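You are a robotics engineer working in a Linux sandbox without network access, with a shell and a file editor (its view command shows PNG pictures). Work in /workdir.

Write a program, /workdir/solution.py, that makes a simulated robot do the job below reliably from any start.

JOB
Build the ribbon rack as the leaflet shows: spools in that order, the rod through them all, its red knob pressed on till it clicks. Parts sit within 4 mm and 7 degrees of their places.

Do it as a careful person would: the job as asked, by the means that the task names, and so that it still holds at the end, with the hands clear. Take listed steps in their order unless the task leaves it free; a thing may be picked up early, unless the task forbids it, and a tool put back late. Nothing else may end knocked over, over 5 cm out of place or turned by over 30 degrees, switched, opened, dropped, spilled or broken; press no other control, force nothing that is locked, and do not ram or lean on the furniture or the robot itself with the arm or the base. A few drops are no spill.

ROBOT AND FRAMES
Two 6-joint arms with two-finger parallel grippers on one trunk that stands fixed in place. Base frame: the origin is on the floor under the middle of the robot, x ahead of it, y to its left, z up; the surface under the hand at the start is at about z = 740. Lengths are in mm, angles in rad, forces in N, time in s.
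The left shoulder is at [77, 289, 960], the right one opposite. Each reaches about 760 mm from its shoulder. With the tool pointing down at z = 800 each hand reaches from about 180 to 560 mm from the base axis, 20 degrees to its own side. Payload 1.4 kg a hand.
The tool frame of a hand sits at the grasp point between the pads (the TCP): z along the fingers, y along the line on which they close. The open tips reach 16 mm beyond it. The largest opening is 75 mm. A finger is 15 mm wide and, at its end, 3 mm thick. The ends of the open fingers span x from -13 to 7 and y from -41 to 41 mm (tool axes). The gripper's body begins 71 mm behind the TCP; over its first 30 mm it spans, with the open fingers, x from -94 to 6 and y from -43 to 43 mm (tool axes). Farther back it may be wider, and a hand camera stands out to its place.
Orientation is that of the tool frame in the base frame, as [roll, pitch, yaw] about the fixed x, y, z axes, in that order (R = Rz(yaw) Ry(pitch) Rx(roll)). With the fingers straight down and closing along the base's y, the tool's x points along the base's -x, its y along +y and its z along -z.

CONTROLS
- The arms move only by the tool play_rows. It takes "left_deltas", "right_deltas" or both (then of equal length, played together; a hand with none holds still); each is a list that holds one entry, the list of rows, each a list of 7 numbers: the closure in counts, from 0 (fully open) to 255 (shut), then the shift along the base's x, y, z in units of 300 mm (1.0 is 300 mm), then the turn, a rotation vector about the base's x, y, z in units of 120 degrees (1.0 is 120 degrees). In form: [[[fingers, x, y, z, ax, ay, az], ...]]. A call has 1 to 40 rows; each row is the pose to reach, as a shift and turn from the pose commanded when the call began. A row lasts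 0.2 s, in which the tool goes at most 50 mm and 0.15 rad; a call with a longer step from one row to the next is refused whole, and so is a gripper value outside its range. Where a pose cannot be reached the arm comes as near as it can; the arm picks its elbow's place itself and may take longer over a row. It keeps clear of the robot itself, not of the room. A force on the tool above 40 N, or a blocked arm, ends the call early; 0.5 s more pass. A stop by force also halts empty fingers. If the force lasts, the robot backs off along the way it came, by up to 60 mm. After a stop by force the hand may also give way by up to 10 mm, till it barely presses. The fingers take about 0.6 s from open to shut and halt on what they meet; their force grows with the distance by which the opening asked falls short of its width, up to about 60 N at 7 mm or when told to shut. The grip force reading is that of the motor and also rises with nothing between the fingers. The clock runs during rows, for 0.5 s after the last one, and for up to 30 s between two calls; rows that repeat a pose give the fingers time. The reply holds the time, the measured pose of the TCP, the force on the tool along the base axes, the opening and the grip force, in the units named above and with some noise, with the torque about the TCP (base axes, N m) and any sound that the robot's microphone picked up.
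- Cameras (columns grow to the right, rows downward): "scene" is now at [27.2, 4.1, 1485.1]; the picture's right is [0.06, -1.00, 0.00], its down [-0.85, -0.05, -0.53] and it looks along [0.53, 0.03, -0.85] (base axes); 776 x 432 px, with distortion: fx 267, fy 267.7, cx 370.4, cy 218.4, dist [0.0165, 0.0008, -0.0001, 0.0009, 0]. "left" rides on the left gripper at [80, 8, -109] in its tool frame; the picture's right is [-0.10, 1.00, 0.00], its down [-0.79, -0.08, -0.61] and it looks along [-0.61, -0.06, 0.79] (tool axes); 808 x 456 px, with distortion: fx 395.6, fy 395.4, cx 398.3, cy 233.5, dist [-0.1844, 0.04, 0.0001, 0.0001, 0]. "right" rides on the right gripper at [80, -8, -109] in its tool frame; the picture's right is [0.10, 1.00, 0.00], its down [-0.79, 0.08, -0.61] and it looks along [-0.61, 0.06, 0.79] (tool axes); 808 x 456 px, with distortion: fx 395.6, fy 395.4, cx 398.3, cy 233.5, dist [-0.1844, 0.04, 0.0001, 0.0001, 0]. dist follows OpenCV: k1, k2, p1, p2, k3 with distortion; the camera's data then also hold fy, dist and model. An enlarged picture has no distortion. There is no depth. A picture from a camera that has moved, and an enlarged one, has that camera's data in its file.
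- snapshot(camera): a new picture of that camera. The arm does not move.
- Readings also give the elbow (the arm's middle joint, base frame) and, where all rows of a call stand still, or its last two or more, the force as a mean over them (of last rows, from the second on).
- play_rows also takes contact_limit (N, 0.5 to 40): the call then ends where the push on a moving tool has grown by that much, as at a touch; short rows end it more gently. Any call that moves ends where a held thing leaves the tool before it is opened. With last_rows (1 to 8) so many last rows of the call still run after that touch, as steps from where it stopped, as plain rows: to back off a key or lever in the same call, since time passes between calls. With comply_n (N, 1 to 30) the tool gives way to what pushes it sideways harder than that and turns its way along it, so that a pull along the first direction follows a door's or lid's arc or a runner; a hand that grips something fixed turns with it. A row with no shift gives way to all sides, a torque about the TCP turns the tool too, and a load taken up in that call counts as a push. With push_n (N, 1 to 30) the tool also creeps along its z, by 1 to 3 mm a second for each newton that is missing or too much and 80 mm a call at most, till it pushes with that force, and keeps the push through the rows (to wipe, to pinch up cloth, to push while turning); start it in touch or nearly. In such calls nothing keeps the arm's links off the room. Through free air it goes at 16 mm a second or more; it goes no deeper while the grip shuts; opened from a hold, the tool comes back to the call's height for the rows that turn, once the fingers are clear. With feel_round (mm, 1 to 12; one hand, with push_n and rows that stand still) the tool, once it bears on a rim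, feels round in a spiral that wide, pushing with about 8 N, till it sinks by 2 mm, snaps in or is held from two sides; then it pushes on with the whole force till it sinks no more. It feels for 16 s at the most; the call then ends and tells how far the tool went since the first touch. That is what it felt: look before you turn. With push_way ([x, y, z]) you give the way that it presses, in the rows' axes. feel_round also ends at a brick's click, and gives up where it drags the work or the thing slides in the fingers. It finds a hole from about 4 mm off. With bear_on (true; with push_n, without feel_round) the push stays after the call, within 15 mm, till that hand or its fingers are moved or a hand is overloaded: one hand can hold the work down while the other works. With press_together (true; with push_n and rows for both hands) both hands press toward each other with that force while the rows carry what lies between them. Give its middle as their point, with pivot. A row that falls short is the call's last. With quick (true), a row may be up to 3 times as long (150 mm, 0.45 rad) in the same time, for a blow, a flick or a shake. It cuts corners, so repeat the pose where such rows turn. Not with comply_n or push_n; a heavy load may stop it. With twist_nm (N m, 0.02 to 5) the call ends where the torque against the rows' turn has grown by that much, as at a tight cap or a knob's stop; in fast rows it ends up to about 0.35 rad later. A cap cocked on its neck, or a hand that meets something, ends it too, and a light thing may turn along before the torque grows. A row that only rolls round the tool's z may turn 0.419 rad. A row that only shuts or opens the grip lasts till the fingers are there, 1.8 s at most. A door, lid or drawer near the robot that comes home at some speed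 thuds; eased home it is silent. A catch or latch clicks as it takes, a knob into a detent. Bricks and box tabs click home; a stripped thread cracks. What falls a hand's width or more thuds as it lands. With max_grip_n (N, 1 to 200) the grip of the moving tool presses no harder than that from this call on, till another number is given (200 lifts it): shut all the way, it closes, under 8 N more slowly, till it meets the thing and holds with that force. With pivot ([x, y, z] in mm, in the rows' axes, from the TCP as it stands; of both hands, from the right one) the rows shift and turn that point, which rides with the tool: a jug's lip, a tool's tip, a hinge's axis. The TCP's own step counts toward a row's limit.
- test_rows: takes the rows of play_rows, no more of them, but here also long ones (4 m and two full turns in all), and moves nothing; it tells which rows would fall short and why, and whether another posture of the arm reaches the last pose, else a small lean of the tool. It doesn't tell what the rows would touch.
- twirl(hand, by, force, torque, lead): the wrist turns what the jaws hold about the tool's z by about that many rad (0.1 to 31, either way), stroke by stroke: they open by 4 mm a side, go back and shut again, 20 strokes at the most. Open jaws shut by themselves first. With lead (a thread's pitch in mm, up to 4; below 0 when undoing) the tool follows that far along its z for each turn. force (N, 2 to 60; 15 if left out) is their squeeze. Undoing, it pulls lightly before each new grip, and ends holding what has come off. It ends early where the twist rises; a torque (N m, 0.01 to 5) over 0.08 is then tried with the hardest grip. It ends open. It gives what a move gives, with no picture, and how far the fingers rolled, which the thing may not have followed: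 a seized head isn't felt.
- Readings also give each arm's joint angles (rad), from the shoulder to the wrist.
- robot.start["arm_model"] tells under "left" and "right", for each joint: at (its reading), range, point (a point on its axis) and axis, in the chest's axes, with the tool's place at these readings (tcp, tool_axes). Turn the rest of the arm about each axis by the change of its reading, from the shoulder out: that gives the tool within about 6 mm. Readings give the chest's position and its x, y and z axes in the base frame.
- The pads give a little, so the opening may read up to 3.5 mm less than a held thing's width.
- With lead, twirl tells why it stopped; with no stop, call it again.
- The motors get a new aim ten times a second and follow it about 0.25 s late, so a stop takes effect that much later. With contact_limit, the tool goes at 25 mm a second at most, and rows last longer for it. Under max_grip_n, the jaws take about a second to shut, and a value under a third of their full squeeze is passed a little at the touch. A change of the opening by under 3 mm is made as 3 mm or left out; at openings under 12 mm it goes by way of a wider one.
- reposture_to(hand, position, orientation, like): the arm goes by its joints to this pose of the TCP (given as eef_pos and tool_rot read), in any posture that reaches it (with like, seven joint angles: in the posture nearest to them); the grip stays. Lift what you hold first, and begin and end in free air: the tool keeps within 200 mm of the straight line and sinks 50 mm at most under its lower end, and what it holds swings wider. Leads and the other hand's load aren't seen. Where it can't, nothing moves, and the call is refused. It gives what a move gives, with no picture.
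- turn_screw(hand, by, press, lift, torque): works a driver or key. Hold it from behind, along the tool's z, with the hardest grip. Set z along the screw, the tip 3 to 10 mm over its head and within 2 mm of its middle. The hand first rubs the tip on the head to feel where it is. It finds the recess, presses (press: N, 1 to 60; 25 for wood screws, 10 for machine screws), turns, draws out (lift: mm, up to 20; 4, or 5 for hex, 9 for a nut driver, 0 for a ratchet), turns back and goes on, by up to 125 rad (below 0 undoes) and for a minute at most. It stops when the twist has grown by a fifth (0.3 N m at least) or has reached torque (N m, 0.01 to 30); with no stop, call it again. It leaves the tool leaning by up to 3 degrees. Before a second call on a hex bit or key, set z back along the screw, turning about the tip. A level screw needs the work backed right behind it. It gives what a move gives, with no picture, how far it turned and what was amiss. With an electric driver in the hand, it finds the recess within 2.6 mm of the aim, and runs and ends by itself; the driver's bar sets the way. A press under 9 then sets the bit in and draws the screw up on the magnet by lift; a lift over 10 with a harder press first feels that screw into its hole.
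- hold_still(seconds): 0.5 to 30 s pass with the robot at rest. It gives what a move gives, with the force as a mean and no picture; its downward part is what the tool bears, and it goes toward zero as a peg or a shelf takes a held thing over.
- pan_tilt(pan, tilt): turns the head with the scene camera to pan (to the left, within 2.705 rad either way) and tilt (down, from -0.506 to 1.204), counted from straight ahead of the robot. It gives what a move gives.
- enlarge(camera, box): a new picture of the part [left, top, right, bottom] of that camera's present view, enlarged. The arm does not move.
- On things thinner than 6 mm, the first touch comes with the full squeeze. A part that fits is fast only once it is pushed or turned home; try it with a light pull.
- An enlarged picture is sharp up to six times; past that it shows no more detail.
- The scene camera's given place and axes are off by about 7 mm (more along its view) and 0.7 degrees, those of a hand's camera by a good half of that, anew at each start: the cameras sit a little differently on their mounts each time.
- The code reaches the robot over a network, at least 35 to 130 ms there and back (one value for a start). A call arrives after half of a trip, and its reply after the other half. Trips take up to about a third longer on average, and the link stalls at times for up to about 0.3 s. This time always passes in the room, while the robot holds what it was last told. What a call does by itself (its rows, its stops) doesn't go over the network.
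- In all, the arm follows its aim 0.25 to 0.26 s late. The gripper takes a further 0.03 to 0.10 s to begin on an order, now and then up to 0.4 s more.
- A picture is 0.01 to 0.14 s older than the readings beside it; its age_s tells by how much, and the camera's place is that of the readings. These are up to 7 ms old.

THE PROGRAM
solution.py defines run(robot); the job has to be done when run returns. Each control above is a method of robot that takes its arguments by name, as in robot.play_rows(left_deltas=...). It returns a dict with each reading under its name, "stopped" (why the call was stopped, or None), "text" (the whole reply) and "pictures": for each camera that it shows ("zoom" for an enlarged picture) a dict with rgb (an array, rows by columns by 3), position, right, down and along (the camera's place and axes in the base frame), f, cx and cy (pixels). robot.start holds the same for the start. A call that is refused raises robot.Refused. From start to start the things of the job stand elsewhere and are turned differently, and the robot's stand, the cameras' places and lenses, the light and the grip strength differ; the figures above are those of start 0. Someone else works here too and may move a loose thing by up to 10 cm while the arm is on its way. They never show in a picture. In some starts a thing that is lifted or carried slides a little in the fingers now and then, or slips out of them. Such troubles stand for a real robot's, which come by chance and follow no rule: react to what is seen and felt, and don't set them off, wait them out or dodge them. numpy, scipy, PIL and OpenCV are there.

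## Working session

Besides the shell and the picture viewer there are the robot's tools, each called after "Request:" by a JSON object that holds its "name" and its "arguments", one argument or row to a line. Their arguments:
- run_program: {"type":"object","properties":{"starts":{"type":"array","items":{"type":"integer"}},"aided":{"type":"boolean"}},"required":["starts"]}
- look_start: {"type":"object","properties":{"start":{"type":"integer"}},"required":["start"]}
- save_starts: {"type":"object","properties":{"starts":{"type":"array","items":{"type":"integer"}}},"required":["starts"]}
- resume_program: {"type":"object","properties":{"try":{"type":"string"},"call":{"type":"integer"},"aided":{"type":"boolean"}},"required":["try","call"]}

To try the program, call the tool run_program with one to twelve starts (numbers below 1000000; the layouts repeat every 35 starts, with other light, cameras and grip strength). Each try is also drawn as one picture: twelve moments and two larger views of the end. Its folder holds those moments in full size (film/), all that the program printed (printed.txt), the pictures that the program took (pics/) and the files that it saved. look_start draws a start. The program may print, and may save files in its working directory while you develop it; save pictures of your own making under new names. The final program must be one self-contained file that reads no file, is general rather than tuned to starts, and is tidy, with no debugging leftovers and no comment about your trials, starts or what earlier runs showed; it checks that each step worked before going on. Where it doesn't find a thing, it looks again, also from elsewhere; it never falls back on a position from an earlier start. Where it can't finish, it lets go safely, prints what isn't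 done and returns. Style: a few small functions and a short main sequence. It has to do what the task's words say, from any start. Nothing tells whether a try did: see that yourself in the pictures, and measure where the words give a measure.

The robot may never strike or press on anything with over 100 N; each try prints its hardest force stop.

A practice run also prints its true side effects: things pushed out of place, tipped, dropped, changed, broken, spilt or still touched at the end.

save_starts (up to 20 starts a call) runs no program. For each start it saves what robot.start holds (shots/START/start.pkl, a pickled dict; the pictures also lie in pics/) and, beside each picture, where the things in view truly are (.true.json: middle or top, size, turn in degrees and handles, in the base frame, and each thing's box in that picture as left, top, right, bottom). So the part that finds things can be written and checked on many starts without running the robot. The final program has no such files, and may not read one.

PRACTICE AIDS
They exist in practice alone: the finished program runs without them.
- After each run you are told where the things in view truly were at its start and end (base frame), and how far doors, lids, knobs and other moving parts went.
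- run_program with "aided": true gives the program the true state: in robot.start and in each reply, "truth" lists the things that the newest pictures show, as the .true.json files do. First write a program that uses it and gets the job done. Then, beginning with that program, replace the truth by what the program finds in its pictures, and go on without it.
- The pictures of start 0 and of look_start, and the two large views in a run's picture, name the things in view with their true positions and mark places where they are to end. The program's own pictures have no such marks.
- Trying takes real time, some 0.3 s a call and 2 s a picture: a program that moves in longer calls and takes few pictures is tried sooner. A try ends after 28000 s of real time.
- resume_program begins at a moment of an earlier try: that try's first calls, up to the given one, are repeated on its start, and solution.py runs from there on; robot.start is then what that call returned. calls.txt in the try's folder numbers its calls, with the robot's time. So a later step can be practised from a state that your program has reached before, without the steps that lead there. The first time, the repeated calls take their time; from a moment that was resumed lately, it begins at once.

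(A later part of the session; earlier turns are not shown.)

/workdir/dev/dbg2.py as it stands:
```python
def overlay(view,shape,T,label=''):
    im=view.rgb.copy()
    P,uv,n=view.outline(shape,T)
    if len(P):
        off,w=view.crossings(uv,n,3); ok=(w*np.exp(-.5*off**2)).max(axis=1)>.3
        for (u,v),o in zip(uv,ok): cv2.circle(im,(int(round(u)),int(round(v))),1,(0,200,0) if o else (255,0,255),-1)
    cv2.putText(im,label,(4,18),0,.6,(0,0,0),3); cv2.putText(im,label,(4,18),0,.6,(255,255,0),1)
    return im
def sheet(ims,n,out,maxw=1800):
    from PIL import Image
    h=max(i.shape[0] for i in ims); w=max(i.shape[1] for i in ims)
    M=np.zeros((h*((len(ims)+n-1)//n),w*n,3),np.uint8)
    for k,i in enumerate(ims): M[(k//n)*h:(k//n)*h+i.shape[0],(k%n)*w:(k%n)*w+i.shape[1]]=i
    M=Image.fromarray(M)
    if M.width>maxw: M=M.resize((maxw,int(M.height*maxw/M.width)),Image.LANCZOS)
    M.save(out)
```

```bash
cd /workdir && ls && cat build.sh && wc -l src/*.py dev/*.py && cat src/a_geometry.py src/b_shapes.py
```

```text
__pycache__
build.sh
dev
mont.py
pics
pm.py
runs
shots
solution.py
src
src_025
start0
tab.py
#!/bin/bash
cd /workdir
if [ "$1" = final ]; then cat src/*.py > solution.py; else cat src/*.py dev/dbg2.py > solution.py; echo >> solution.py; cat dev/hooks.py "$@" >> solution.py; fi
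python3 -m py_compile solution.py && wc -l solution.py
    99 src/a_geometry.py
   158 src/b_shapes.py
   145 src/c_pictures.py
   129 src/d_belief.py
   153 src/e_hand.py
   136 src/f_cell.py
   117 src/g_handling.py
   305 src/h_steps.py
    39 src/z_main.py
    37 dev/an6.py
    32 dev/an6b.py
    26 dev/an6c.py
    50 dev/base0.py
    16 dev/dbg.py
    16 dev/dbg2.py
    16 dev/e1.py
    21 dev/e2.py
    36 dev/e3.py
    30 dev/e4.py
    26 dev/e5.py
    30 dev/e6.py
    19 dev/e7.py
     5 dev/fake.py
   100 dev/hooks.py
    41 dev/kin.py
    44 dev/meas.py
    70 dev/shapes0.py
    11 dev/showmask.py
     4 dev/sub.py
   180 dev/vis.py
  2091 total
"""Builds the ribbon rack: the ends into the base, the spools in the leaflet's order, the rod, the knob.

Each part is known as an edge model. A look lays that model on a picture, which corrects both the
part's pose and the error of the arm that carries the camera. Lengths are in mm. Poses are 4 x 4
matrices; a motion is a shift followed by a rotation vector; a spread is in mm and degrees.
The rack's own frame has x from the rod's head to the knob, and the label on the side of -y.
"""
import copy

import cv2
import numpy as np
from scipy.spatial import ConvexHull
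from scipy.spatial.transform import Rotation

inv, norm = np.linalg.inv, np.linalg.norm
X, Y, Z = np.eye(3)

TABLE, TRAY, RIM = 740., 746., 758.       # heights of the table, a tray's floor and its rim
CLEAR = 895.                              # height at which a hand and its load pass over everything
FEET, AXIS = 2., 46.                      # height of the base's feet, and of the rod's axis above them
SLOT, PITCH = 59., 28.25                  # half the distance of the ends; distance of the spools
ROD, HEAD = 141., 17.                     # lengths of the rod's shaft and head
TIP = ROD - SLOT - 4                      # where the rod's tip is when its head lies against the rack
PAD = np.array([-1.5, 0, 9])              # the middle of the pads in the tool frame


class Trouble(Exception):
    """A step went wrong and may be tried again."""


# ---------------------------------------------------------------- poses

def twist(motion):
    motion = np.asarray(motion, float)
    T = np.tile(np.eye(4), motion.shape[:-1] + (1, 1))
    T[..., :3, :3], T[..., :3, 3] = Rotation.from_rotvec(motion[..., 3:]).as_matrix(), motion[..., :3]
    return T


def shift(x=0., y=0., z=0.):
    return twist([x, y, z, 0, 0, 0])


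def turn(axis, degrees):
    return twist(np.multiply.outer(np.radians(degrees), np.r_[0, 0, 0, axis]))


def gap(goal, T):
    """The motion, along the parent's axes and about T's origin, that takes T to the goal."""
    R = goal[..., :3, :3] @ np.swapaxes(T[..., :3, :3], -1, -2)
    return np.concatenate([goal[..., :3, 3] - T[..., :3, 3], Rotation.from_matrix(R).as_rotvec()], axis=-1)


def nudge(T, motion):
    """The inverse of gap."""
    return twist(motion + np.r_[T[:3, 3], 0, 0, 0]) @ shift(*-T[:3, 3]) @ T


def path(start, goal, step):
    """Poses on the straight way to a goal, at most a step (mm) and a tenth of a radian apart."""
    way = gap(goal, start)
    n = int(max(norm(way[:3]) / step, norm(way[3:]) / .1)) + 1
    return [nudge(start, way * k / n) for k in range(1, n + 1)]


def adjoint(T):
    """Carries small motions from the frame T to its parent."""
    R = T[:3, :3]
    return np.block([[R, np.cross(T[:3, 3], R.T).T], [0 * R, R]])


def apply(T, points):
    """The points as seen from the parent of a pose, or of each of many poses."""
    return np.asarray(points, float) @ np.swapaxes(T[..., :3, :3], -1, -2) + (T[:, None] if T.ndim > 2 else T)[..., :3, 3]


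def unit(v):
    return v / np.maximum(norm(v, axis=-1, keepdims=True), 1e-9)


def angle(a, b):
    return np.degrees(np.arccos(np.clip(unit(a) @ unit(b), -1, 1)))


def heading(v):
    return np.degrees(np.arctan2(v[1], v[0]))


def grip(point, yaw, tilt):
    """The tool's pose with the pads at a point: fingers down, leaning toward the camera's side by tilt."""
    return shift(*point) @ turn(Z, yaw) @ turn(Y, 180 - tilt) @ shift(*-PAD)


def camera_pose(picture):
    T = shift(*picture['position'])
    T[:3, :3] = Rotation.from_matrix(np.transpose([picture[k] for k in ('right', 'down', 'along')])).as_matrix()
    return T


# ---------------------------------------------------------------- the shapes of the parts

def box(xs, ys, zs):
    return np.array([(x, y, z) for x in xs for y in ys for z in zs], float)


class Shape:
    """Edges that show in pictures, and convex solids that hide them. Round parts lie along x."""
    SPACING = 1.5

    def __init__(self):
        self.points = self.ways = self.corners = np.zeros((0, 3))
        self.tubes, self.solids = [], []

    def steps(self, length, least=1):
        n = max(least, round(length / self.SPACING))
        return (np.arange(n) + .5) / n

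    def add(self, points, ways):
        self.points, self.ways = np.vstack([self.points, points]), np.vstack([self.ways, ways])

    def line(self, *corners):
        corners = np.array(corners, float)
        for a, b in zip(corners, corners[1:]):
            t = self.steps(norm(b - a))
            self.add(a + np.outer(t, b - a), np.outer(t * 0 + 1, unit(b - a)))

    def ring(self, x, r, arc=2 * np.pi):
        a = arc * self.steps(arc * r, 28)
        self.add(np.c_[0 * a + x, r * np.cos(a), r * np.sin(a)], np.c_[0 * a, -np.sin(a), np.cos(a)])

    def tube(self, x0, x1, r):
        self.tubes.append((x0 + (x1 - x0) * self.steps(abs(x1 - x0), 2), r))

    def solid(self, corners):
        self.corners = np.vstack([self.corners, corners])
        self.solids.append(np.unique(ConvexHull(corners).equations.round(4), axis=0))

    def turned(self, *profile):
        a = np.linspace(0, 2 * np.pi, 20, endpoint=False)
        self.solid(np.vstack([np.c_[0 * a + x, r * np.cos(a), r * np.sin(a)] for x, r in profile]))

    def edges(self, eye):
        """Points and directions of all edges, with the outlines of tubes as seen from the eye."""
        points, ways = [self.points], [self.ways]
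        for x, r in self.tubes:
            for side in (1, -1):
                a = np.arctan2(eye[2], eye[1]) + side * np.arccos(r / max(r, norm(eye[1:])))
                points.append(np.c_[x, 0 * x + r * np.cos(a), 0 * x + r * np.sin(a)])
                ways.append(np.tile(X, (len(x), 1)))
        return np.vstack(points), np.vstack(ways)

    def hides(self, points, eye, grow):
        hidden = np.zeros(len(points), bool)
        for planes in self.solids:
            a = points @ planes[:, :3].T + planes[:, 3] - grow
            b = planes[:, :3] @ eye + planes[:, 3] - grow
            t = a / np.where(abs(a - b) < 1e-9, 1e-9, a - b)
            enter = np.where(a > 0, np.where(b > 0, 2, t), 0).max(axis=1)
            hidden |= enter < np.where((b > 0) & (a <= 0), t, 1).min(axis=1)
        return hidden

    def distance(self, points):
        return np.min([(points @ planes[:, :3].T + planes[:, 3]).max(axis=-1) for planes in self.solids], axis=0)


def base_shape():
    s = Shape()
    s.solid(box((-85, 85), (-44, 44), (0, 16)))
    s.solid(box((-70, 70), (-30, 30), (-FEET, 0)))
    for z in (0, 16):
        s.line((-85, -44, z), (85, -44, z), (85, 44, z), (-85, 44, z), (-85, -44, z))
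    for a in (1, -1):
        rail = [(a * 28.75, 16), (a * 28.75, 29.6), (a * 23.7, 29.6), (a * 8.1, 18.65)]
        s.solid([(x, y, z) for x in (-53.6, 53.6) for y, z in rail + [(a * 8.1, 16)]])
        for y, z in rail:
            s.line((-53.6, y, z), (53.6, y, z))
        for x in (53.9, 64.2):
            s.line((a * x, -44, 16), (a * x, 44, 16))
        for b in (1, -1):
            s.line((a * 85, b * 44, 0), (a * 85, b * 44, 16))
            s.line((a * 54.8, b * 44, 16), (a * 54.8, b * 21.1, 16), (a * 63.3, b * 21.1, 16), (a * 63.3, b * 44, 16))
            s.line(*[(b * 53.6, y, z) for y, z in rail])
    for x in (-PITCH, 0, PITCH):
        s.solid(np.vstack([box((x - 1.55, x + 1.55), (-22, 22), (16, 34)), box((x,), (-19, 19), (36,))]))
        s.line((x, -19, 36), (x, 19, 36))
        for a in (1, -1):
            s.line(*[(x + a * 1.55, y, z) for y, z in ((-22, 28.6), (-22, 34), (22, 34), (22, 28.6))])
            s.line((x - 1.55, a * 22, 34), (x + 1.55, a * 22, 34))
    return s


def end_shape():
    s = Shape()
    arch = [(28 * np.cos(a), 28 * np.sin(a)) for a in np.linspace(0, np.pi, 15)]
    s.solid([(x, y, z) for x in (-4, 4) for y, z in arch + [(28, -30), (-28, -30)]])
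    s.solid(box((-4, 4), (-20, 20), (-42, -30)))
    s.tube(-4, 4, 28)
    foot = [(28, 0), (28, -30), (20, -30), (20, -42), (-20, -42), (-20, -30), (-28, -30), (-28, 0)]
    for a in (1, -1):
        s.ring(a * 4, 28, np.pi)
        s.ring(a * 4, 5.35)
        s.line(*[(a * 4, y, z) for y, z in foot])
        for y, z in ((28, -30), (20, -42)):
            s.line((-4, a * y, z), (4, a * y, z))
    return s


def spool_shape():
    s = Shape()
    s.turned((-10.35, 25.2), (10.35, 25.2))
    s.tube(-10.35, 10.35, 25.2)
    for a in (1, -1):
        s.turned((a * 10.35, 27), (a * 12, 27))
        for x, r in ((12, 27), (10.35, 27), (10.35, 25.2), (12, 18.4), (12, 11.25), (12, 7.5)):
            s.ring(a * x, r)
    return s


def rod_shape():
    """The origin is at the tip."""
    s = Shape()
    shaft, head = [(0, 3), (-2, 5)], [(-ROD, 9), (-ROD - 2, 11), (-ROD - HEAD + 3, 11), (-ROD - HEAD, 8)]
    s.turned(*shaft, (-ROD, 5))
    s.turned(*head)
    s.tube(-2, -ROD, 5)
    s.tube(-ROD - 2, -ROD - HEAD + 3, 11)
    for x, r in shaft + head:
        s.ring(x, r)
    return s


def knob_shape():
    """The origin is at the mouth of the bore."""
    s = Shape()
    s.turned((0, 10.1), (.9, 11), (14, 11), (17, 7.9))
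    s.tube(.9, 14, 11)
    for x, r in ((0, 5.23), (.9, 11), (11.35, 11), (14, 11), (17, 7.9)):
        s.ring(x, r)
    return s


def gripper_shape(opening):
    s = Shape()
    s.solid(box((-95, 7), (-58, 58), (-60, -100)))
    s.solid(box((-75, -12), (-32, 32), (-100, -250)))
    for a in (1, -1):
        def finger(*points):
            return [(x, a * (opening / 2 + y), z) for x, y, z in points]
        waist = [(5.5, 0, -11.6), (5.5, 7.6, -11.6), (-31, 0, -11.6), (-31, 5, -11.6)]
        s.solid(finger((5.1, 0, 16), (5.1, 3.2, 16), (-7.8, 0, 14.3), (-7.8, 3.2, 14.3), *waist))
        s.solid(finger(*waist, *box((6, -75), (0, 30), (-60,)), *box((-95,), (0, 30), (-47, -60))))
        s.line(*finger((5.09, 3.18, 14.47), (5.47, 7.55, -11.57), (5.63, 19.85, -41.3)))
        s.line(*finger((5.09, 0, 15.97), (5.09, 3.18, 15.97)))
        s.line(*finger((5.09, 0, 15.47), (-7.8, 0, 14.26), (-44.1, 1.72, -27.5)))
    return s
```

```bash
cd /workdir && cat src/c_pictures.py src/d_belief.py
```

```text
# ---------------------------------------------------------------- laying shapes on pictures

GOOD, SURE = .5, .68                      # shares of a part's edges that show where it is seen, and seen well


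class View:
    """An undistorted picture, the pose of its camera, and the shapes that may hide something in it."""
    CELL, TURNS = 3, 12

    def __init__(self, picture, T, blockers=(), faint=.008):
        self.rgb, self.T, self.blockers = picture['rgb'], T, blockers
        self.f, self.centre = picture['f'], np.array([picture['cx'], picture['cy']])
        self.size = np.array(self.rgb.shape[1::-1])
        log = cv2.GaussianBlur(np.log(self.rgb.astype(np.float32) + 25), (0, 0), .9)
        log = 2 * log - log.mean(axis=2, keepdims=True)
        self.gx, self.gy = (cv2.Sobel(log, cv2.CV_32F, dx, 1 - dx) / 8 for dx in (1, 0))
        self.faint = max(faint, 3 * np.median(norm(self.gx, axis=2)))
        self.maps = np.array([self.edge_map(k * np.pi / self.TURNS) for k in range(self.TURNS)])

    def edge_map(self, a):
        """A coarse map of the edges whose normal has the direction a."""
        c = self.clarity(self.gx, self.gy, np.float32(np.cos(a)), np.float32(np.sin(a))) ** 2
        c = cv2.dilate(c / (c + np.float32(self.faint ** 2)), np.ones((3, 3)))
        return cv2.GaussianBlur(cv2.resize(c, tuple(self.size // self.CELL), interpolation=cv2.INTER_AREA), (0, 0), .7)

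    @staticmethod
    def clarity(gx, gy, nx, ny):
        across, along = (np.sqrt(np.einsum('...i,...i', g, g)) for g in (gx * nx + gy * ny, gy * nx - gx * ny))
        return np.maximum(across - 1.5 * along, 0)

    def project(self, points):
        P = apply(inv(self.T), points)
        return self.f * P[..., :2] / np.maximum(P[..., 2:], 1) + self.centre

    def cast(self, pixel, height):
        """The point at this height that the pixel shows."""
        ray = self.T[:3, :3] @ np.r_[(pixel - self.centre) / self.f, 1]
        return self.T[:3, 3] + ray * (height - self.T[2, 3]) / ray[2]

    def colours(self, points):
        u, v = np.moveaxis(np.clip(self.project(points).round().astype(int), 0, self.size - 1), -1, 0)
        return self.rgb[v, u]

    def outline(self, shape, T):
        """The shape's visible edge points, their pixels, and the edges' normals in the picture."""
        eye = self.T[:3, 3]
        points, ways = shape.edges(apply(inv(T), eye))
        points, ways = apply(T, points), ways @ T[:3, :3].T
        uv = self.project(points)
        seen = ((uv > 4) & (uv < self.size - 5)).all(axis=1) & (norm(np.cross(ways, unit(points - eye)), axis=1) > .15)
        for other, pose, grow in [(shape, T, -.12), *self.blockers]:
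            if other.solids:
                seen[seen] = ~other.hides(apply(inv(pose), points[seen]), apply(inv(pose), eye), grow)
        way = unit(self.project(points + .1 * ways) - uv)
        return points[seen], uv[seen], np.c_[-way[:, 1], way[:, 0]][seen]

    def crossings(self, uv, normals, reach):
        """The offsets of the picture's edges that cross each normal within reach, and their weights."""
        steps = np.arange(-reach, reach + 1.)
        at = (uv[:, None] + steps[:, None] * normals[:, None]).astype(np.float32)
        gx, gy = (cv2.remap(g, at[..., 0], at[..., 1], cv2.INTER_LINEAR) for g in (self.gx, self.gy))
        c = self.clarity(gx, gy, normals[:, None, :1], normals[:, None, 1:])
        a, b, d = c[:, :-2], c[:, 1:-1], c[:, 2:]
        peak = (b > a) & (b >= d)
        offsets = steps[1:-1] + np.where(peak, (d - a) / np.maximum(2 * (2 * b - a - d), 1e-9), 0)
        return offsets, peak * b * b / (b * b + self.faint ** 2)

    def slopes(self, points, normals, T):
        """How many pixels the points go along their normals for a small motion of the pose T."""
        P = apply(inv(self.T), points)
        g = (self.f / P[:, 2:] * np.c_[normals, -(normals * P[:, :2]).sum(axis=1) / P[:, 2]]) @ self.T[:3, :3].T
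        return np.c_[g, np.cross(points - T[:3, 3], g)]

    def shifts(self, shape, T, reach, count):
        """The pixel shifts within reach (mm) at which the outline matches best, each after its score."""
        points, uv, normals = self.outline(shape, T)
        if len(points) < 12:
            return []
        n = int(reach * self.f / apply(inv(self.T), points.mean(axis=0))[2] / self.CELL) + 1
        maps = np.pad(self.maps, ((0, 0), (n, n + 1), (n, n + 1)))
        kinds = np.round(np.arctan2(normals[:, 1], normals[:, 0]) / np.pi * self.TURNS).astype(int) % self.TURNS
        some = np.linspace(0, len(uv) - 1, min(len(uv), 250)).astype(int)
        total = sum(maps[k, v:v + 2 * n + 1, u:u + 2 * n + 1] for k, (u, v) in zip(kinds[some], uv[some].astype(int) // self.CELL))
        v, u = np.nonzero(total == cv2.dilate(total, np.ones((5, 5))))
        return [(total[v[i], u[i]] / len(some), (np.array([u[i], v[i]]) - n) * self.CELL)
                for i in np.argsort(-total[v, u])[:count]]

    def fit(self, shape, expected, doubt, T):
        """Slides the shape from T onto the edges; gives the share that match, the pose and its covariance."""
        prior = inv(doubt)
        for blur in (4, 3, 2, 1.4, 1, 1):
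            points, uv, normals = self.outline(shape, T)
            if len(points) < 12:
                return 0., T, doubt
            J, (offsets, weights) = self.slopes(points, normals, T), self.crossings(uv, normals, int(3 * blur) + 2)
            step = np.zeros(6)
            for _ in range(5):
                w = weights * np.exp(-.5 * ((offsets - (J @ step)[:, None]) / blur) ** 2)
                total = w.sum(axis=1)
                trust = total / (total + .3) / (4 + blur ** 2)
                H = J.T @ (trust[:, None] * J) + prior
                step = np.linalg.solve(H, J.T @ (trust * (w * offsets).sum(axis=1) / (total + 1e-9)) - prior @ gap(T, expected))
            T = nudge(T, step)
        surprise = gap(T, expected) @ prior @ gap(T, expected)
        return (w.max(axis=1).sum() - surprise) / len(w), T, inv(H)

    def tinted(self, shape, T, colour):
        """The share of the shape's edges that have the colour beside them."""
        u, v = self.outline(shape, T)[1].round().astype(int).T
        return cv2.dilate(masks(self.rgb)[colour], np.ones((7, 7)))[v, u].sum() / max(len(u), 1)

    def match(self, shape, poses, doubt, reach):
        """Fits near any of the poses, the best first: what fit gives, and that pose."""
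        def fits(guesses, count):
            starts = [(score, pixels, T, pose) for T, pose in guesses for score, pixels in self.shifts(shape, T, reach, 3)]
            for _, pixels, T, pose in sorted(starts, key=lambda start: -start[0])[:count]:
                J = self.slopes(np.tile(apply(T, shape.points.mean(axis=0)), (2, 1)), np.eye(2), T)[:, :3]
                way = doubt[:3, :3] @ J.T @ np.linalg.solve(J @ doubt[:3, :3] @ J.T, pixels)
                yield *self.fit(shape, pose, doubt, shift(*way) @ T), pose
        found = list(fits(zip(poses, poses), 3 if len(poses) == 1 else 6))
        if len(poses) == 1 and all(fit[0] < SURE for fit in found):
            errors = np.random.default_rng(0).multivariate_normal(np.zeros(6), 2 * doubt, 30, check_valid='ignore')
            found += fits([(nudge(poses[0], error), poses[0]) for error in errors], 4)
        return sorted(found, key=lambda fit: -fit[0])


HUES = {'table': (0, 0), 'wood': (.1, .14), 'white': (-.13, -.18), 'blue': (-.23, -.29),
        'red': (.7, -.3), 'yellow': (.03, .7), 'teal': (-.8, -.2), 'purple': (.15, -.8)}


def masks(rgb, table=(170, 142, 114)):
    """Which pixels have which colour; HUES are log(red / green) and log(green / blue), less the table's."""
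    log = np.log((cv2.GaussianBlur(rgb.astype(np.float32), (0, 0), .8) + 3) / np.add(table, 3, dtype=np.float32))
    nearest = np.argmin([(log[..., 0] - log[..., 1] - a) ** 2 + (log[..., 1] - log[..., 2] - b) ** 2
                         for a, b in HUES.values()], axis=0)
    found = {name: cv2.medianBlur((nearest == k).astype(np.uint8), 3) for k, name in enumerate(HUES)}
    return found | {'white': cv2.morphologyEx(found['white'], cv2.MORPH_OPEN, np.ones((4, 4)))}


def blobs(mask):
    """The area and the middle of each patch of a mask, the largest first."""
    _, _, stats, middles = cv2.connectedComponentsWithStats(cv2.morphologyEx(mask, cv2.MORPH_CLOSE, np.ones((3, 3))))
    return sorted(zip(stats[1:, cv2.CC_STAT_AREA], middles[1:]), key=lambda blob: -blob[0])


# ---------------------------------------------------------------- what is believed about the room

def covariance(spread):
    return np.diag(np.r_[spread[:3], np.radians(spread[3:])] ** 2)


class Belief:
    """One Kalman filter for the parts' poses, the head camera's pose and the arms' joint offsets."""

    def __init__(self):
        self.members, self.P = [], np.zeros((0, 0))

    def join(self, member):
        member.slot = slice(len(self.P), len(self.P) + 6)
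        self.members.append(member)
        self.P = np.pad(self.P, (0, 6))

    def doubt(self, member, extra, afresh=False):
        if afresh:
            self.P[member.slot] = self.P[:, member.slot] = 0
        self.P[member.slot, member.slot] += extra

    def relative(self, thing, camera):
        """How the errors of all members move the thing against the camera."""
        A = np.zeros((6, len(self.P)))
        for member, sign in ((thing, 1), (camera, -1)):
            while member is not None:
                A[:, member.slot] += sign * adjoint(shift(*-thing.pose[:3, 3])) @ member.leverage()
                member = member.parent
        return A

    def correct(self, thing, camera, seen, before, after):
        """Takes in that the camera saw the thing at a pose, which narrowed its covariance."""
        seen = inv(camera.pose) @ seen
        gain = self.P @ self.relative(thing, camera).T @ inv(before)
        self.P -= gain @ (before - after) @ gain.T
        change = gain @ gap(camera.pose @ seen, thing.pose)
        for member in self.members:
            member.adjust(change[member.slot])


class Body:
    """Something with an uncertain pose: in the room, in a hand or in the rack."""

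    def __init__(self, belief):
        self.belief, self.parent, self.local = belief, None, None
        belief.join(self)

    @property
    def frame(self):
        return np.eye(4) if self.parent is None else self.parent.pose

    @property
    def pose(self):
        return self.frame @ self.local

    def leverage(self):
        return adjoint(self.frame @ shift(*self.local[:3, 3]))

    def adjust(self, motion):
        if self.local is not None:
            self.local = nudge(self.local, motion)

    def doubt(self, spread, about=None, afresh=False):
        lever = adjoint(shift(*(0 * X if about is None else about - self.local[:3, 3])))
        self.belief.doubt(self, lever @ covariance(spread) @ lever.T, afresh)

    def put(self, parent, local, spread, about=None):
        self.parent, self.local = parent, local
        self.doubt(spread, about, afresh=True)


class Part(Body):
    """rests: the ways it can lie on a surface; turns: the turns that leave its shape the same."""

    def __init__(self, belief, name, colour, shape, area, rests, turns, tint=0.):
        super().__init__(belief)
        self.name, self.colour, self.shape, self.area = name, colour, shape, area
        self.rests, self.turns, self.tint = rests, turns, tint
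        self.middle = (shape.corners.min(axis=0) + shape.corners.max(axis=0)) / 2
        self.radius = norm(shape.corners - self.middle, axis=1).max()

    @property
    def centre(self):
        return apply(self.pose, self.middle)

    def lying(self, spot, surface):
        """All the poses in which it could rest with its middle over the spot."""
        poses = []
        for rest, span in self.rests:
            T = shift(0, 0, surface - apply(rest, self.shape.corners)[:, 2].min()) @ shift(*-apply(rest, self.middle)[:2]) @ rest
            poses += list(shift(*spot[:2]) @ turn(Z, np.arange(0, span, 400 / self.radius)) @ T)
        return poses


class Lens:
    """The optics of one camera."""

    def __init__(self, robot, name):
        self.robot, self.name, self.data = robot, name, robot.start['pictures'][name]

    def picture(self, eye, points, margin):
        """An enlarged picture of the points, with a margin (mm) round them."""
        P = apply(inv(eye), points)
        depth = np.maximum(P[:, 2:], 30)
        xy, f, size = P[:, :2] / depth, self.data['f'], np.array(self.data['rgb'].shape[1::-1])
        r2, (k1, k2) = (xy ** 2).sum(axis=1, keepdims=True), self.data.get('dist', (0, 0))[:2]
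        uv = np.clip([self.data['cx'], self.data['cy']] + f * xy * (1 + k1 * r2 + k2 * r2 ** 2), 0, size)
        share = ((np.ptp(uv, axis=0) + 2 * margin * f / depth.mean()) / size).max()
        half = size * np.clip(share, max(1 / 6, .16 * f / depth.mean()), 1) / 2
        middle = np.clip((uv.min(axis=0) + uv.max(axis=0)) / 2, half, size - half)
        corners = [int(n) for n in np.r_[middle - half, middle + half]]
        return self.robot.enlarge(camera=self.name, box=corners)['pictures']['zoom']


class Head(Body):
    def __init__(self, robot, belief):
        super().__init__(belief)
        self.robot, self.lens = robot, Lens(robot, 'scene')

    @property
    def eye(self):
        return self.pose

    def aim(self, pan, tilt):
        self.robot.pan_tilt(pan=pan, tilt=tilt)
        self.put(None, camera_pose(self.robot.snapshot(camera='scene')['pictures']['scene']), (5, 5, 7, .6, .6, .6))
```

```bash
cd /workdir && cat src/e_hand.py src/f_cell.py
```

```text
# ---------------------------------------------------------------- the arms

class Arm:
    """The kinematics of one arm, for many postures at once."""
    WEIGHTS = np.array([1, 1, 1, 200, 200, 200])

    def __init__(self, start, side):
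        model = start['arm_model'][side]
        self.used = np.flatnonzero(norm(model['axis'], axis=1) > .5)
        self.zero, self.axes = np.array(model['at'])[self.used], unit(np.array(model['axis'])[self.used])
        self.low, self.high = np.array(model['range'])[self.used].T
        self.points = np.array(model['point'])[self.used] + start['chest position']
        self.tool = shift(*np.add(model['tcp'], start['chest position']))
        self.tool[:3, :3] = Rotation.from_matrix(np.transpose(model['tool_axes'])).as_matrix()

    def place(self, joints):
        """The tool's poses, and how the joints move them."""
        T, axes, points = np.tile(np.eye(4), (len(joints), 1, 1)), [], []
        for axis, point, change in zip(self.axes, self.points, (joints - self.zero).T):
            axes.append(T[:, :3, :3] @ axis)
            points.append(apply(T, [point])[:, 0])
            T = T @ (shift(*point) @ turn(axis, np.degrees(change)) @ shift(*-point))
        T = T @ self.tool
        return T, np.concatenate([np.cross(axes, T[:, :3, 3] - points), axes], axis=2).transpose(1, 2, 0)

    def solve(self, poses, offsets=0., seed=None):
        """The joints that bring the tool nearest to the poses, and how far it stays off."""
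        joints = np.tile(np.array([0, .5, 1.3, .8, 1.57, 0]) if seed is None else seed, (len(poses), 1))
        for _ in range(30):
            T, J = self.place(joints)
            error, J = self.WEIGHTS * gap(poses, T), self.WEIGHTS[:, None] * J
            step = np.linalg.solve(J.swapaxes(1, 2) @ J + 20 * np.eye(6), J.swapaxes(1, 2) @ error[..., None])[..., 0]
            if abs(step).max() < 2e-5:
                break
            step /= np.maximum(1, abs(step).max(axis=1, keepdims=True) / .4)
            joints = np.clip(joints + step, self.low + offsets, self.high + offsets)
        return joints, norm(error, axis=1)


class Hand:
    """An arm with its gripper and camera. All its poses are true ones, as far as the belief knows."""
    parent = None

    def __init__(self, robot, belief, side):
        self.robot, self.belief, self.side = robot, belief, side
        self.arm, self.lens = Arm(robot.start, side), Lens(robot, side)
        self.offsets, self.closure, self.load = np.zeros(6), 0., None
        belief.join(self)
        belief.doubt(self, np.diag(np.radians([.8, 1.5, 2, 3, 3, 3]) ** 2))
        self.read(robot.start)
        self.aim = self.reading
        self.mount = inv(self.reading) @ camera_pose(robot.start['pictures'][side])

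    def read(self, reply):
        self.reading = shift(*reply[self.side + '_eef_pos'])
        self.reading[:3, :3] = Rotation.from_euler('xyz', reply[self.side + '_tool_rot']).as_matrix()
        seed = np.array(reply[self.side + '_joint angles'])[self.arm.used]
        self.joints = self.arm.solve(self.reading[None], seed=seed)[0][0]
        self.opening, self.force = reply[self.side + '_gripper_width'], np.array(reply[self.side + '_wrist_force'])
        self.adjust(0.)

    def adjust(self, change):
        self.offsets = self.offsets + change
        (self.pose,), (self.J,) = self.arm.place((self.joints + self.offsets)[None])

    def leverage(self):
        return adjoint(shift(*self.pose[:3, 3])) @ self.J

    @property
    def eye(self):
        return self.pose @ self.mount

    def calibrate(self):
        """Finds how the camera sits on its mount from where it sees the open fingers."""
        fingers = gripper_shape(self.opening)
        fingers.solids = []
        view = View(self.lens.picture(self.mount, fingers.points, 10), self.mount, faint=.08)
        lever = adjoint(shift(*self.mount[:3, 3]))
        score, T = view.match(fingers, [np.eye(4)], lever @ covariance((5, 5, 5, .5, .5, .5)) @ lever.T, 14)[0][:2]
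        if score < .65:
            return False
        self.mount = inv(T) @ self.mount
        return True

    def strain(self, poses):
        """How hard the poses are to reach: about 1 near a joint's limit, without bound beyond it."""
        joints, miss = self.arm.solve(poses, self.offsets)
        room = np.minimum(joints - self.offsets - self.arm.low, self.arm.high + self.offsets - joints)
        room[:, 2] -= .15
        return np.where(miss < .5, 3 * np.exp(-room / .1).sum(axis=1), np.inf)

    def readings(self, goals, speed):
        """What the motors have to read, row by row, on straight lines through the goals."""
        poses = np.concatenate([path(start, goal, speed) for start, goal in zip([self.pose, *goals], goals)])
        return list(self.arm.place(self.arm.solve(poses, self.offsets)[0] - self.offsets)[0])

    def rows(self, readings):
        units = np.repeat([300, np.radians(120)], 3)
        return [[[self.closure, *map(float, gap(reading, self.aim) / units)] for reading in readings]]

    def arrive(self, reply, reading, free):
        """Takes in a call's reply. The arm's lag in free air is made up for in the next call."""
        before = self.joints
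        self.read(reply)
        self.belief.doubt(self, min(norm(self.joints - before) + .12, 1) * np.diag(np.radians([.15, .2, .3, .3, .3, .3]) ** 2))
        halted = reply['stopped'] or 'out of reach' in reply['text']
        self.aim = self.reading if halted else nudge(reading, .6 * free * gap(self.reading, reading))

    def play(self, readings, **options):
        rows = self.rows([*path(self.aim, readings[0], 45), *readings[1:]])
        reply = self.robot.play_rows(**{self.side + '_deltas': rows}, **options)
        self.arrive(reply, readings[-1], not options)
        return reply

    def move(self, *goals, speed=30):
        readings = self.readings(goals, speed)
        readings.append(readings[-1])
        for part in np.array_split(readings, len(readings) // 30 + 1):
            reply = self.play(part)
            if self.load and self.opening < 4:
                raise Trouble(f'the {self.load.name} left the {self.side} hand')
            if reply['stopped'] or norm(gap(self.reading, part[-1])[:3]) > 15:
                raise Trouble(f'the {self.side} arm did not get through')

    def travel(self, goal, height=CLEAR):
        """Goes up, across at a clear height, and down."""
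        ends = np.array([shift(z=max(0, height - T[2, 3])) @ T for T in (self.pose, goal)])
        if norm(gap(*ends)[3:]) > 1:
            half = self.arm.place(self.arm.solve(ends, self.offsets)[0].mean(axis=0, keepdims=True))[0][0]
            half[:3, 3] = ends[:, :3, 3].mean(axis=0)
            ends = [ends[0], half, ends[1]]
        self.move(*ends, goal)

    def press(self, goal, force):
        """Goes slowly toward a pose, till it meets a force."""
        readings = self.readings([goal], 3)
        return self.play(readings + readings[-1:], contact_limit=force)

    def leaning(self, way, step, bearing):
        """The next aim of a firm push: a step on, giving way to the sides and keeping the tool's bearing."""
        sideways = np.clip(.2 * (self.force - way * (self.force @ way)), -1.5, 1.5)
        return nudge(self.aim, np.r_[step * way + sideways, .8 * gap(bearing, self.reading)[3:]])

    def ease(self):
        """Stops pressing on whatever the tool touches."""
        self.play([self.reading] * 2, contact_limit=40)

    def jaws(self, opening):
        self.closure = float(np.clip(255 * (1 - opening / 75), 0, 255))
        self.robot.play_rows(**{self.side + '_deltas': self.rows([self.aim])})
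        self.read(self.robot.hold_still(seconds=.5))


# ---------------------------------------------------------------- the workplace

ROUND = turn(X, np.arange(0, 360, 15))
EVEN = turn(Z, [0, 180])
COLOURS = ('red', 'yellow', 'teal', 'purple')


class Cell:
    """The robot and the parts."""

    def __init__(self, robot):
        self.robot, self.belief = robot, Belief()
        self.head = Head(robot, self.belief)
        self.hands = self.left, self.right = [Hand(robot, self.belief, side) for side in ('left', 'right')]
        level, up, down = np.eye(4), turn(Y, -90), turn(Y, 90)
        self.base = Part(self.belief, 'base', 'wood', base_shape(), (4000, 25000), [(level, 180)], EVEN)
        self.ends = [Part(self.belief, 'end', 'white', end_shape(), (350, 6000), [(level, 180), (up, 360)], EVEN)
                     for _ in range(2)]
        self.spools = [Part(self.belief, colour + ' spool', colour, spool_shape(), (450, 3000), [(level, 180), (up, 1)],
                            np.concatenate(EVEN[:, None] @ ROUND), .2) for colour in COLOURS]
        self.rod = Part(self.belief, 'rod', 'wood', rod_shape(), (350, 4000), [(level, 360)], ROUND)
        self.knob = Part(self.belief, 'knob', 'red', knob_shape(), (200, 800), [(up, 1), (down, 1), (level, 360)], ROUND, .65)
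        self.parts = [self.base, *self.spools, *self.ends, self.rod, self.knob]
        self.holders = []

    def known(self, but=None):
        return [part for part in self.parts if part.local is not None and (but is None or but not in (part, part.parent))]

    def outfit(self, part):
        """The part's shape, hidden where other parts sit on it."""
        shape = copy.copy(part.shape)
        shape.solids = shape.solids + [planes @ inv(other.local) for other in self.parts if other.parent is part
                                       for planes in other.shape.solids]
        return shape

    def view(self, camera, points, margin, subject=None):
        blockers = [(gripper_shape(hand.opening), hand.pose, .7 if hand is camera else 3) for hand in self.hands]
        blockers += [(part.shape, part.pose, -.1) for part in self.known(subject)]
        return View(camera.lens.picture(camera.eye, points, margin), camera.eye, blockers)

    def sight(self, camera, part, reach, poses):
        """The best fit of the part near any of the poses: its score, its start, and what the belief takes in."""
        view = self.view(camera, apply(part.pose, part.shape.corners), reach, part)
        ray = part.centre - camera.eye[:3, 3]
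        blur = .06 + .15 * norm(ray) / view.f
        bias = covariance(np.repeat([blur, np.degrees(blur / part.radius)], 3))
        bias[:3, :3] += np.outer(ray, ray) * (.4 * blur / part.radius) ** 2
        A = self.belief.relative(part, camera)
        doubt = A @ self.belief.P @ A.T + bias
        for score, T, narrowed, start in view.match(self.outfit(part), poses, doubt, reach):
            if reach < 20 or not part.tint or view.tinted(part.shape, T, part.colour) > part.tint:
                return score, start, (T, doubt, narrowed)
        return 0., None, None

    def look(self, camera, part, reach=12):
        """Looks for a part within reach of where it is believed to be."""
        score, _, seen = self.sight(camera, part, reach, [part.pose])
        if score > GOOD:
            self.belief.correct(part, camera, *seen)
        return score > GOOD

    def overview(self):
        """A view of the whole workplace from the head, and its colours."""
        view = self.view(self.head, [(250, -430, TABLE), (250, 560, TABLE), (720, 0, TABLE)], 0)
        table = np.median(view.colours(box(range(380, 700, 10), range(-450, 550, 10), (TABLE,))), axis=0)
        return view, masks(view.rgb, table)

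    def spots(self, part, overview):
        """Where the overview has patches of the part's colour and size."""
        view, colours = overview
        taken, spots = [other.centre for other in self.known(part) if other.colour == part.colour], []
        for area, pixel in blobs(colours[part.colour]) + (blobs(colours['wood'] | colours['table']) if part is self.rod else []):
            spot = view.cast(pixel, TRAY + 15)
            area *= (apply(inv(view.T), spot)[2] / view.f) ** 2
            if part.area[0] < area < part.area[1] and 170 < spot[0] < 720 and abs(spot[1]) < 650:
                if all(norm((other - spot)[:2]) > 22 for other in taken + spots):
                    spots.append(spot)
        return spots

    def seek(self, part, overview):
        """Finds a loose part wherever it lies, and tells whether it did."""
        spots, last = self.spots(part, overview), None if part.local is None else part.pose
        near = np.array([400, 0, TABLE]) if last is None else part.centre
        spots = sorted(spots, key=lambda spot: norm(spot - near)) + [near]
        surface, height, tilt = (TABLE, .3, .1) if part is self.base else (TRAY - 1, 5, 3)
        spread, best = (30, 30, height, tilt, tilt, 10), (0., None, None)
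        for spot in spots:
            if best[0] < SURE:
                poses = part.lying(spot, surface)
                part.put(None, poses[0], spread)
                best = max(best, self.sight(self.head, part, 40, poses), key=lambda sight: sight[0])
        if best[0] < GOOD:
            part.put(None, last, spread) if last is not None else setattr(part, 'local', None)
            return False
        part.put(None, best[1], spread)
        self.belief.correct(part, self.head, *best[2])
        if last is not None:
            part.local = min(part.local @ part.turns, key=lambda pose: norm(gap(pose, last)[3:]))
        return True

    def survey(self):
        """Finds the base and all loose parts anew; for what is missing, once more with the hands elsewhere."""
        missing = [part for part in self.parts if part.parent is None]
        for rest in ((250, 490, 980), (130, 560, 900)):
            self.park(*self.hands, rest=rest)
            overview = self.overview()
            for part in missing:
                if part in self.ends:
                    part.local = None
            missing = [part for part in missing if not self.seek(part, overview)]
            if not missing:
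                return
        raise Trouble(f'the {missing[0].name} is not to be seen')

    def read_leaflet(self):
        """Puts the spools in the order in which the leaflet draws their colours side by side."""
        colours = masks(self.view(self.head, box((640, 950), (-300, 450), (TABLE, TABLE + 60)), 0).rgb)
        rows = [[]]
        for spool in self.spools:
            rows = [row + [blob] for row in rows for blob in blobs(colours[spool.colour])[:5]]

        def looseness(row):
            return np.ptp([pixel for _, pixel in row], axis=0).sum() / min(area for area, _ in row) ** .5
        row = min(rows, key=looseness, default=None)
        if row is None or looseness(row) > 5:
            raise Trouble('the leaflet is not to be read')
        self.spools = [self.spools[k] for k in np.argsort([pixel[0] for _, pixel in row])]

    def park(self, *hands, rest=(250, 490, 980)):
        for hand in hands:
            side = 1 if hand is self.left else -1
            goal = grip(np.multiply(rest, (1, side, 1)), side * 20, 0)
            if norm(gap(goal, hand.pose)[:3]) > 40:
                hand.travel(goal)
```

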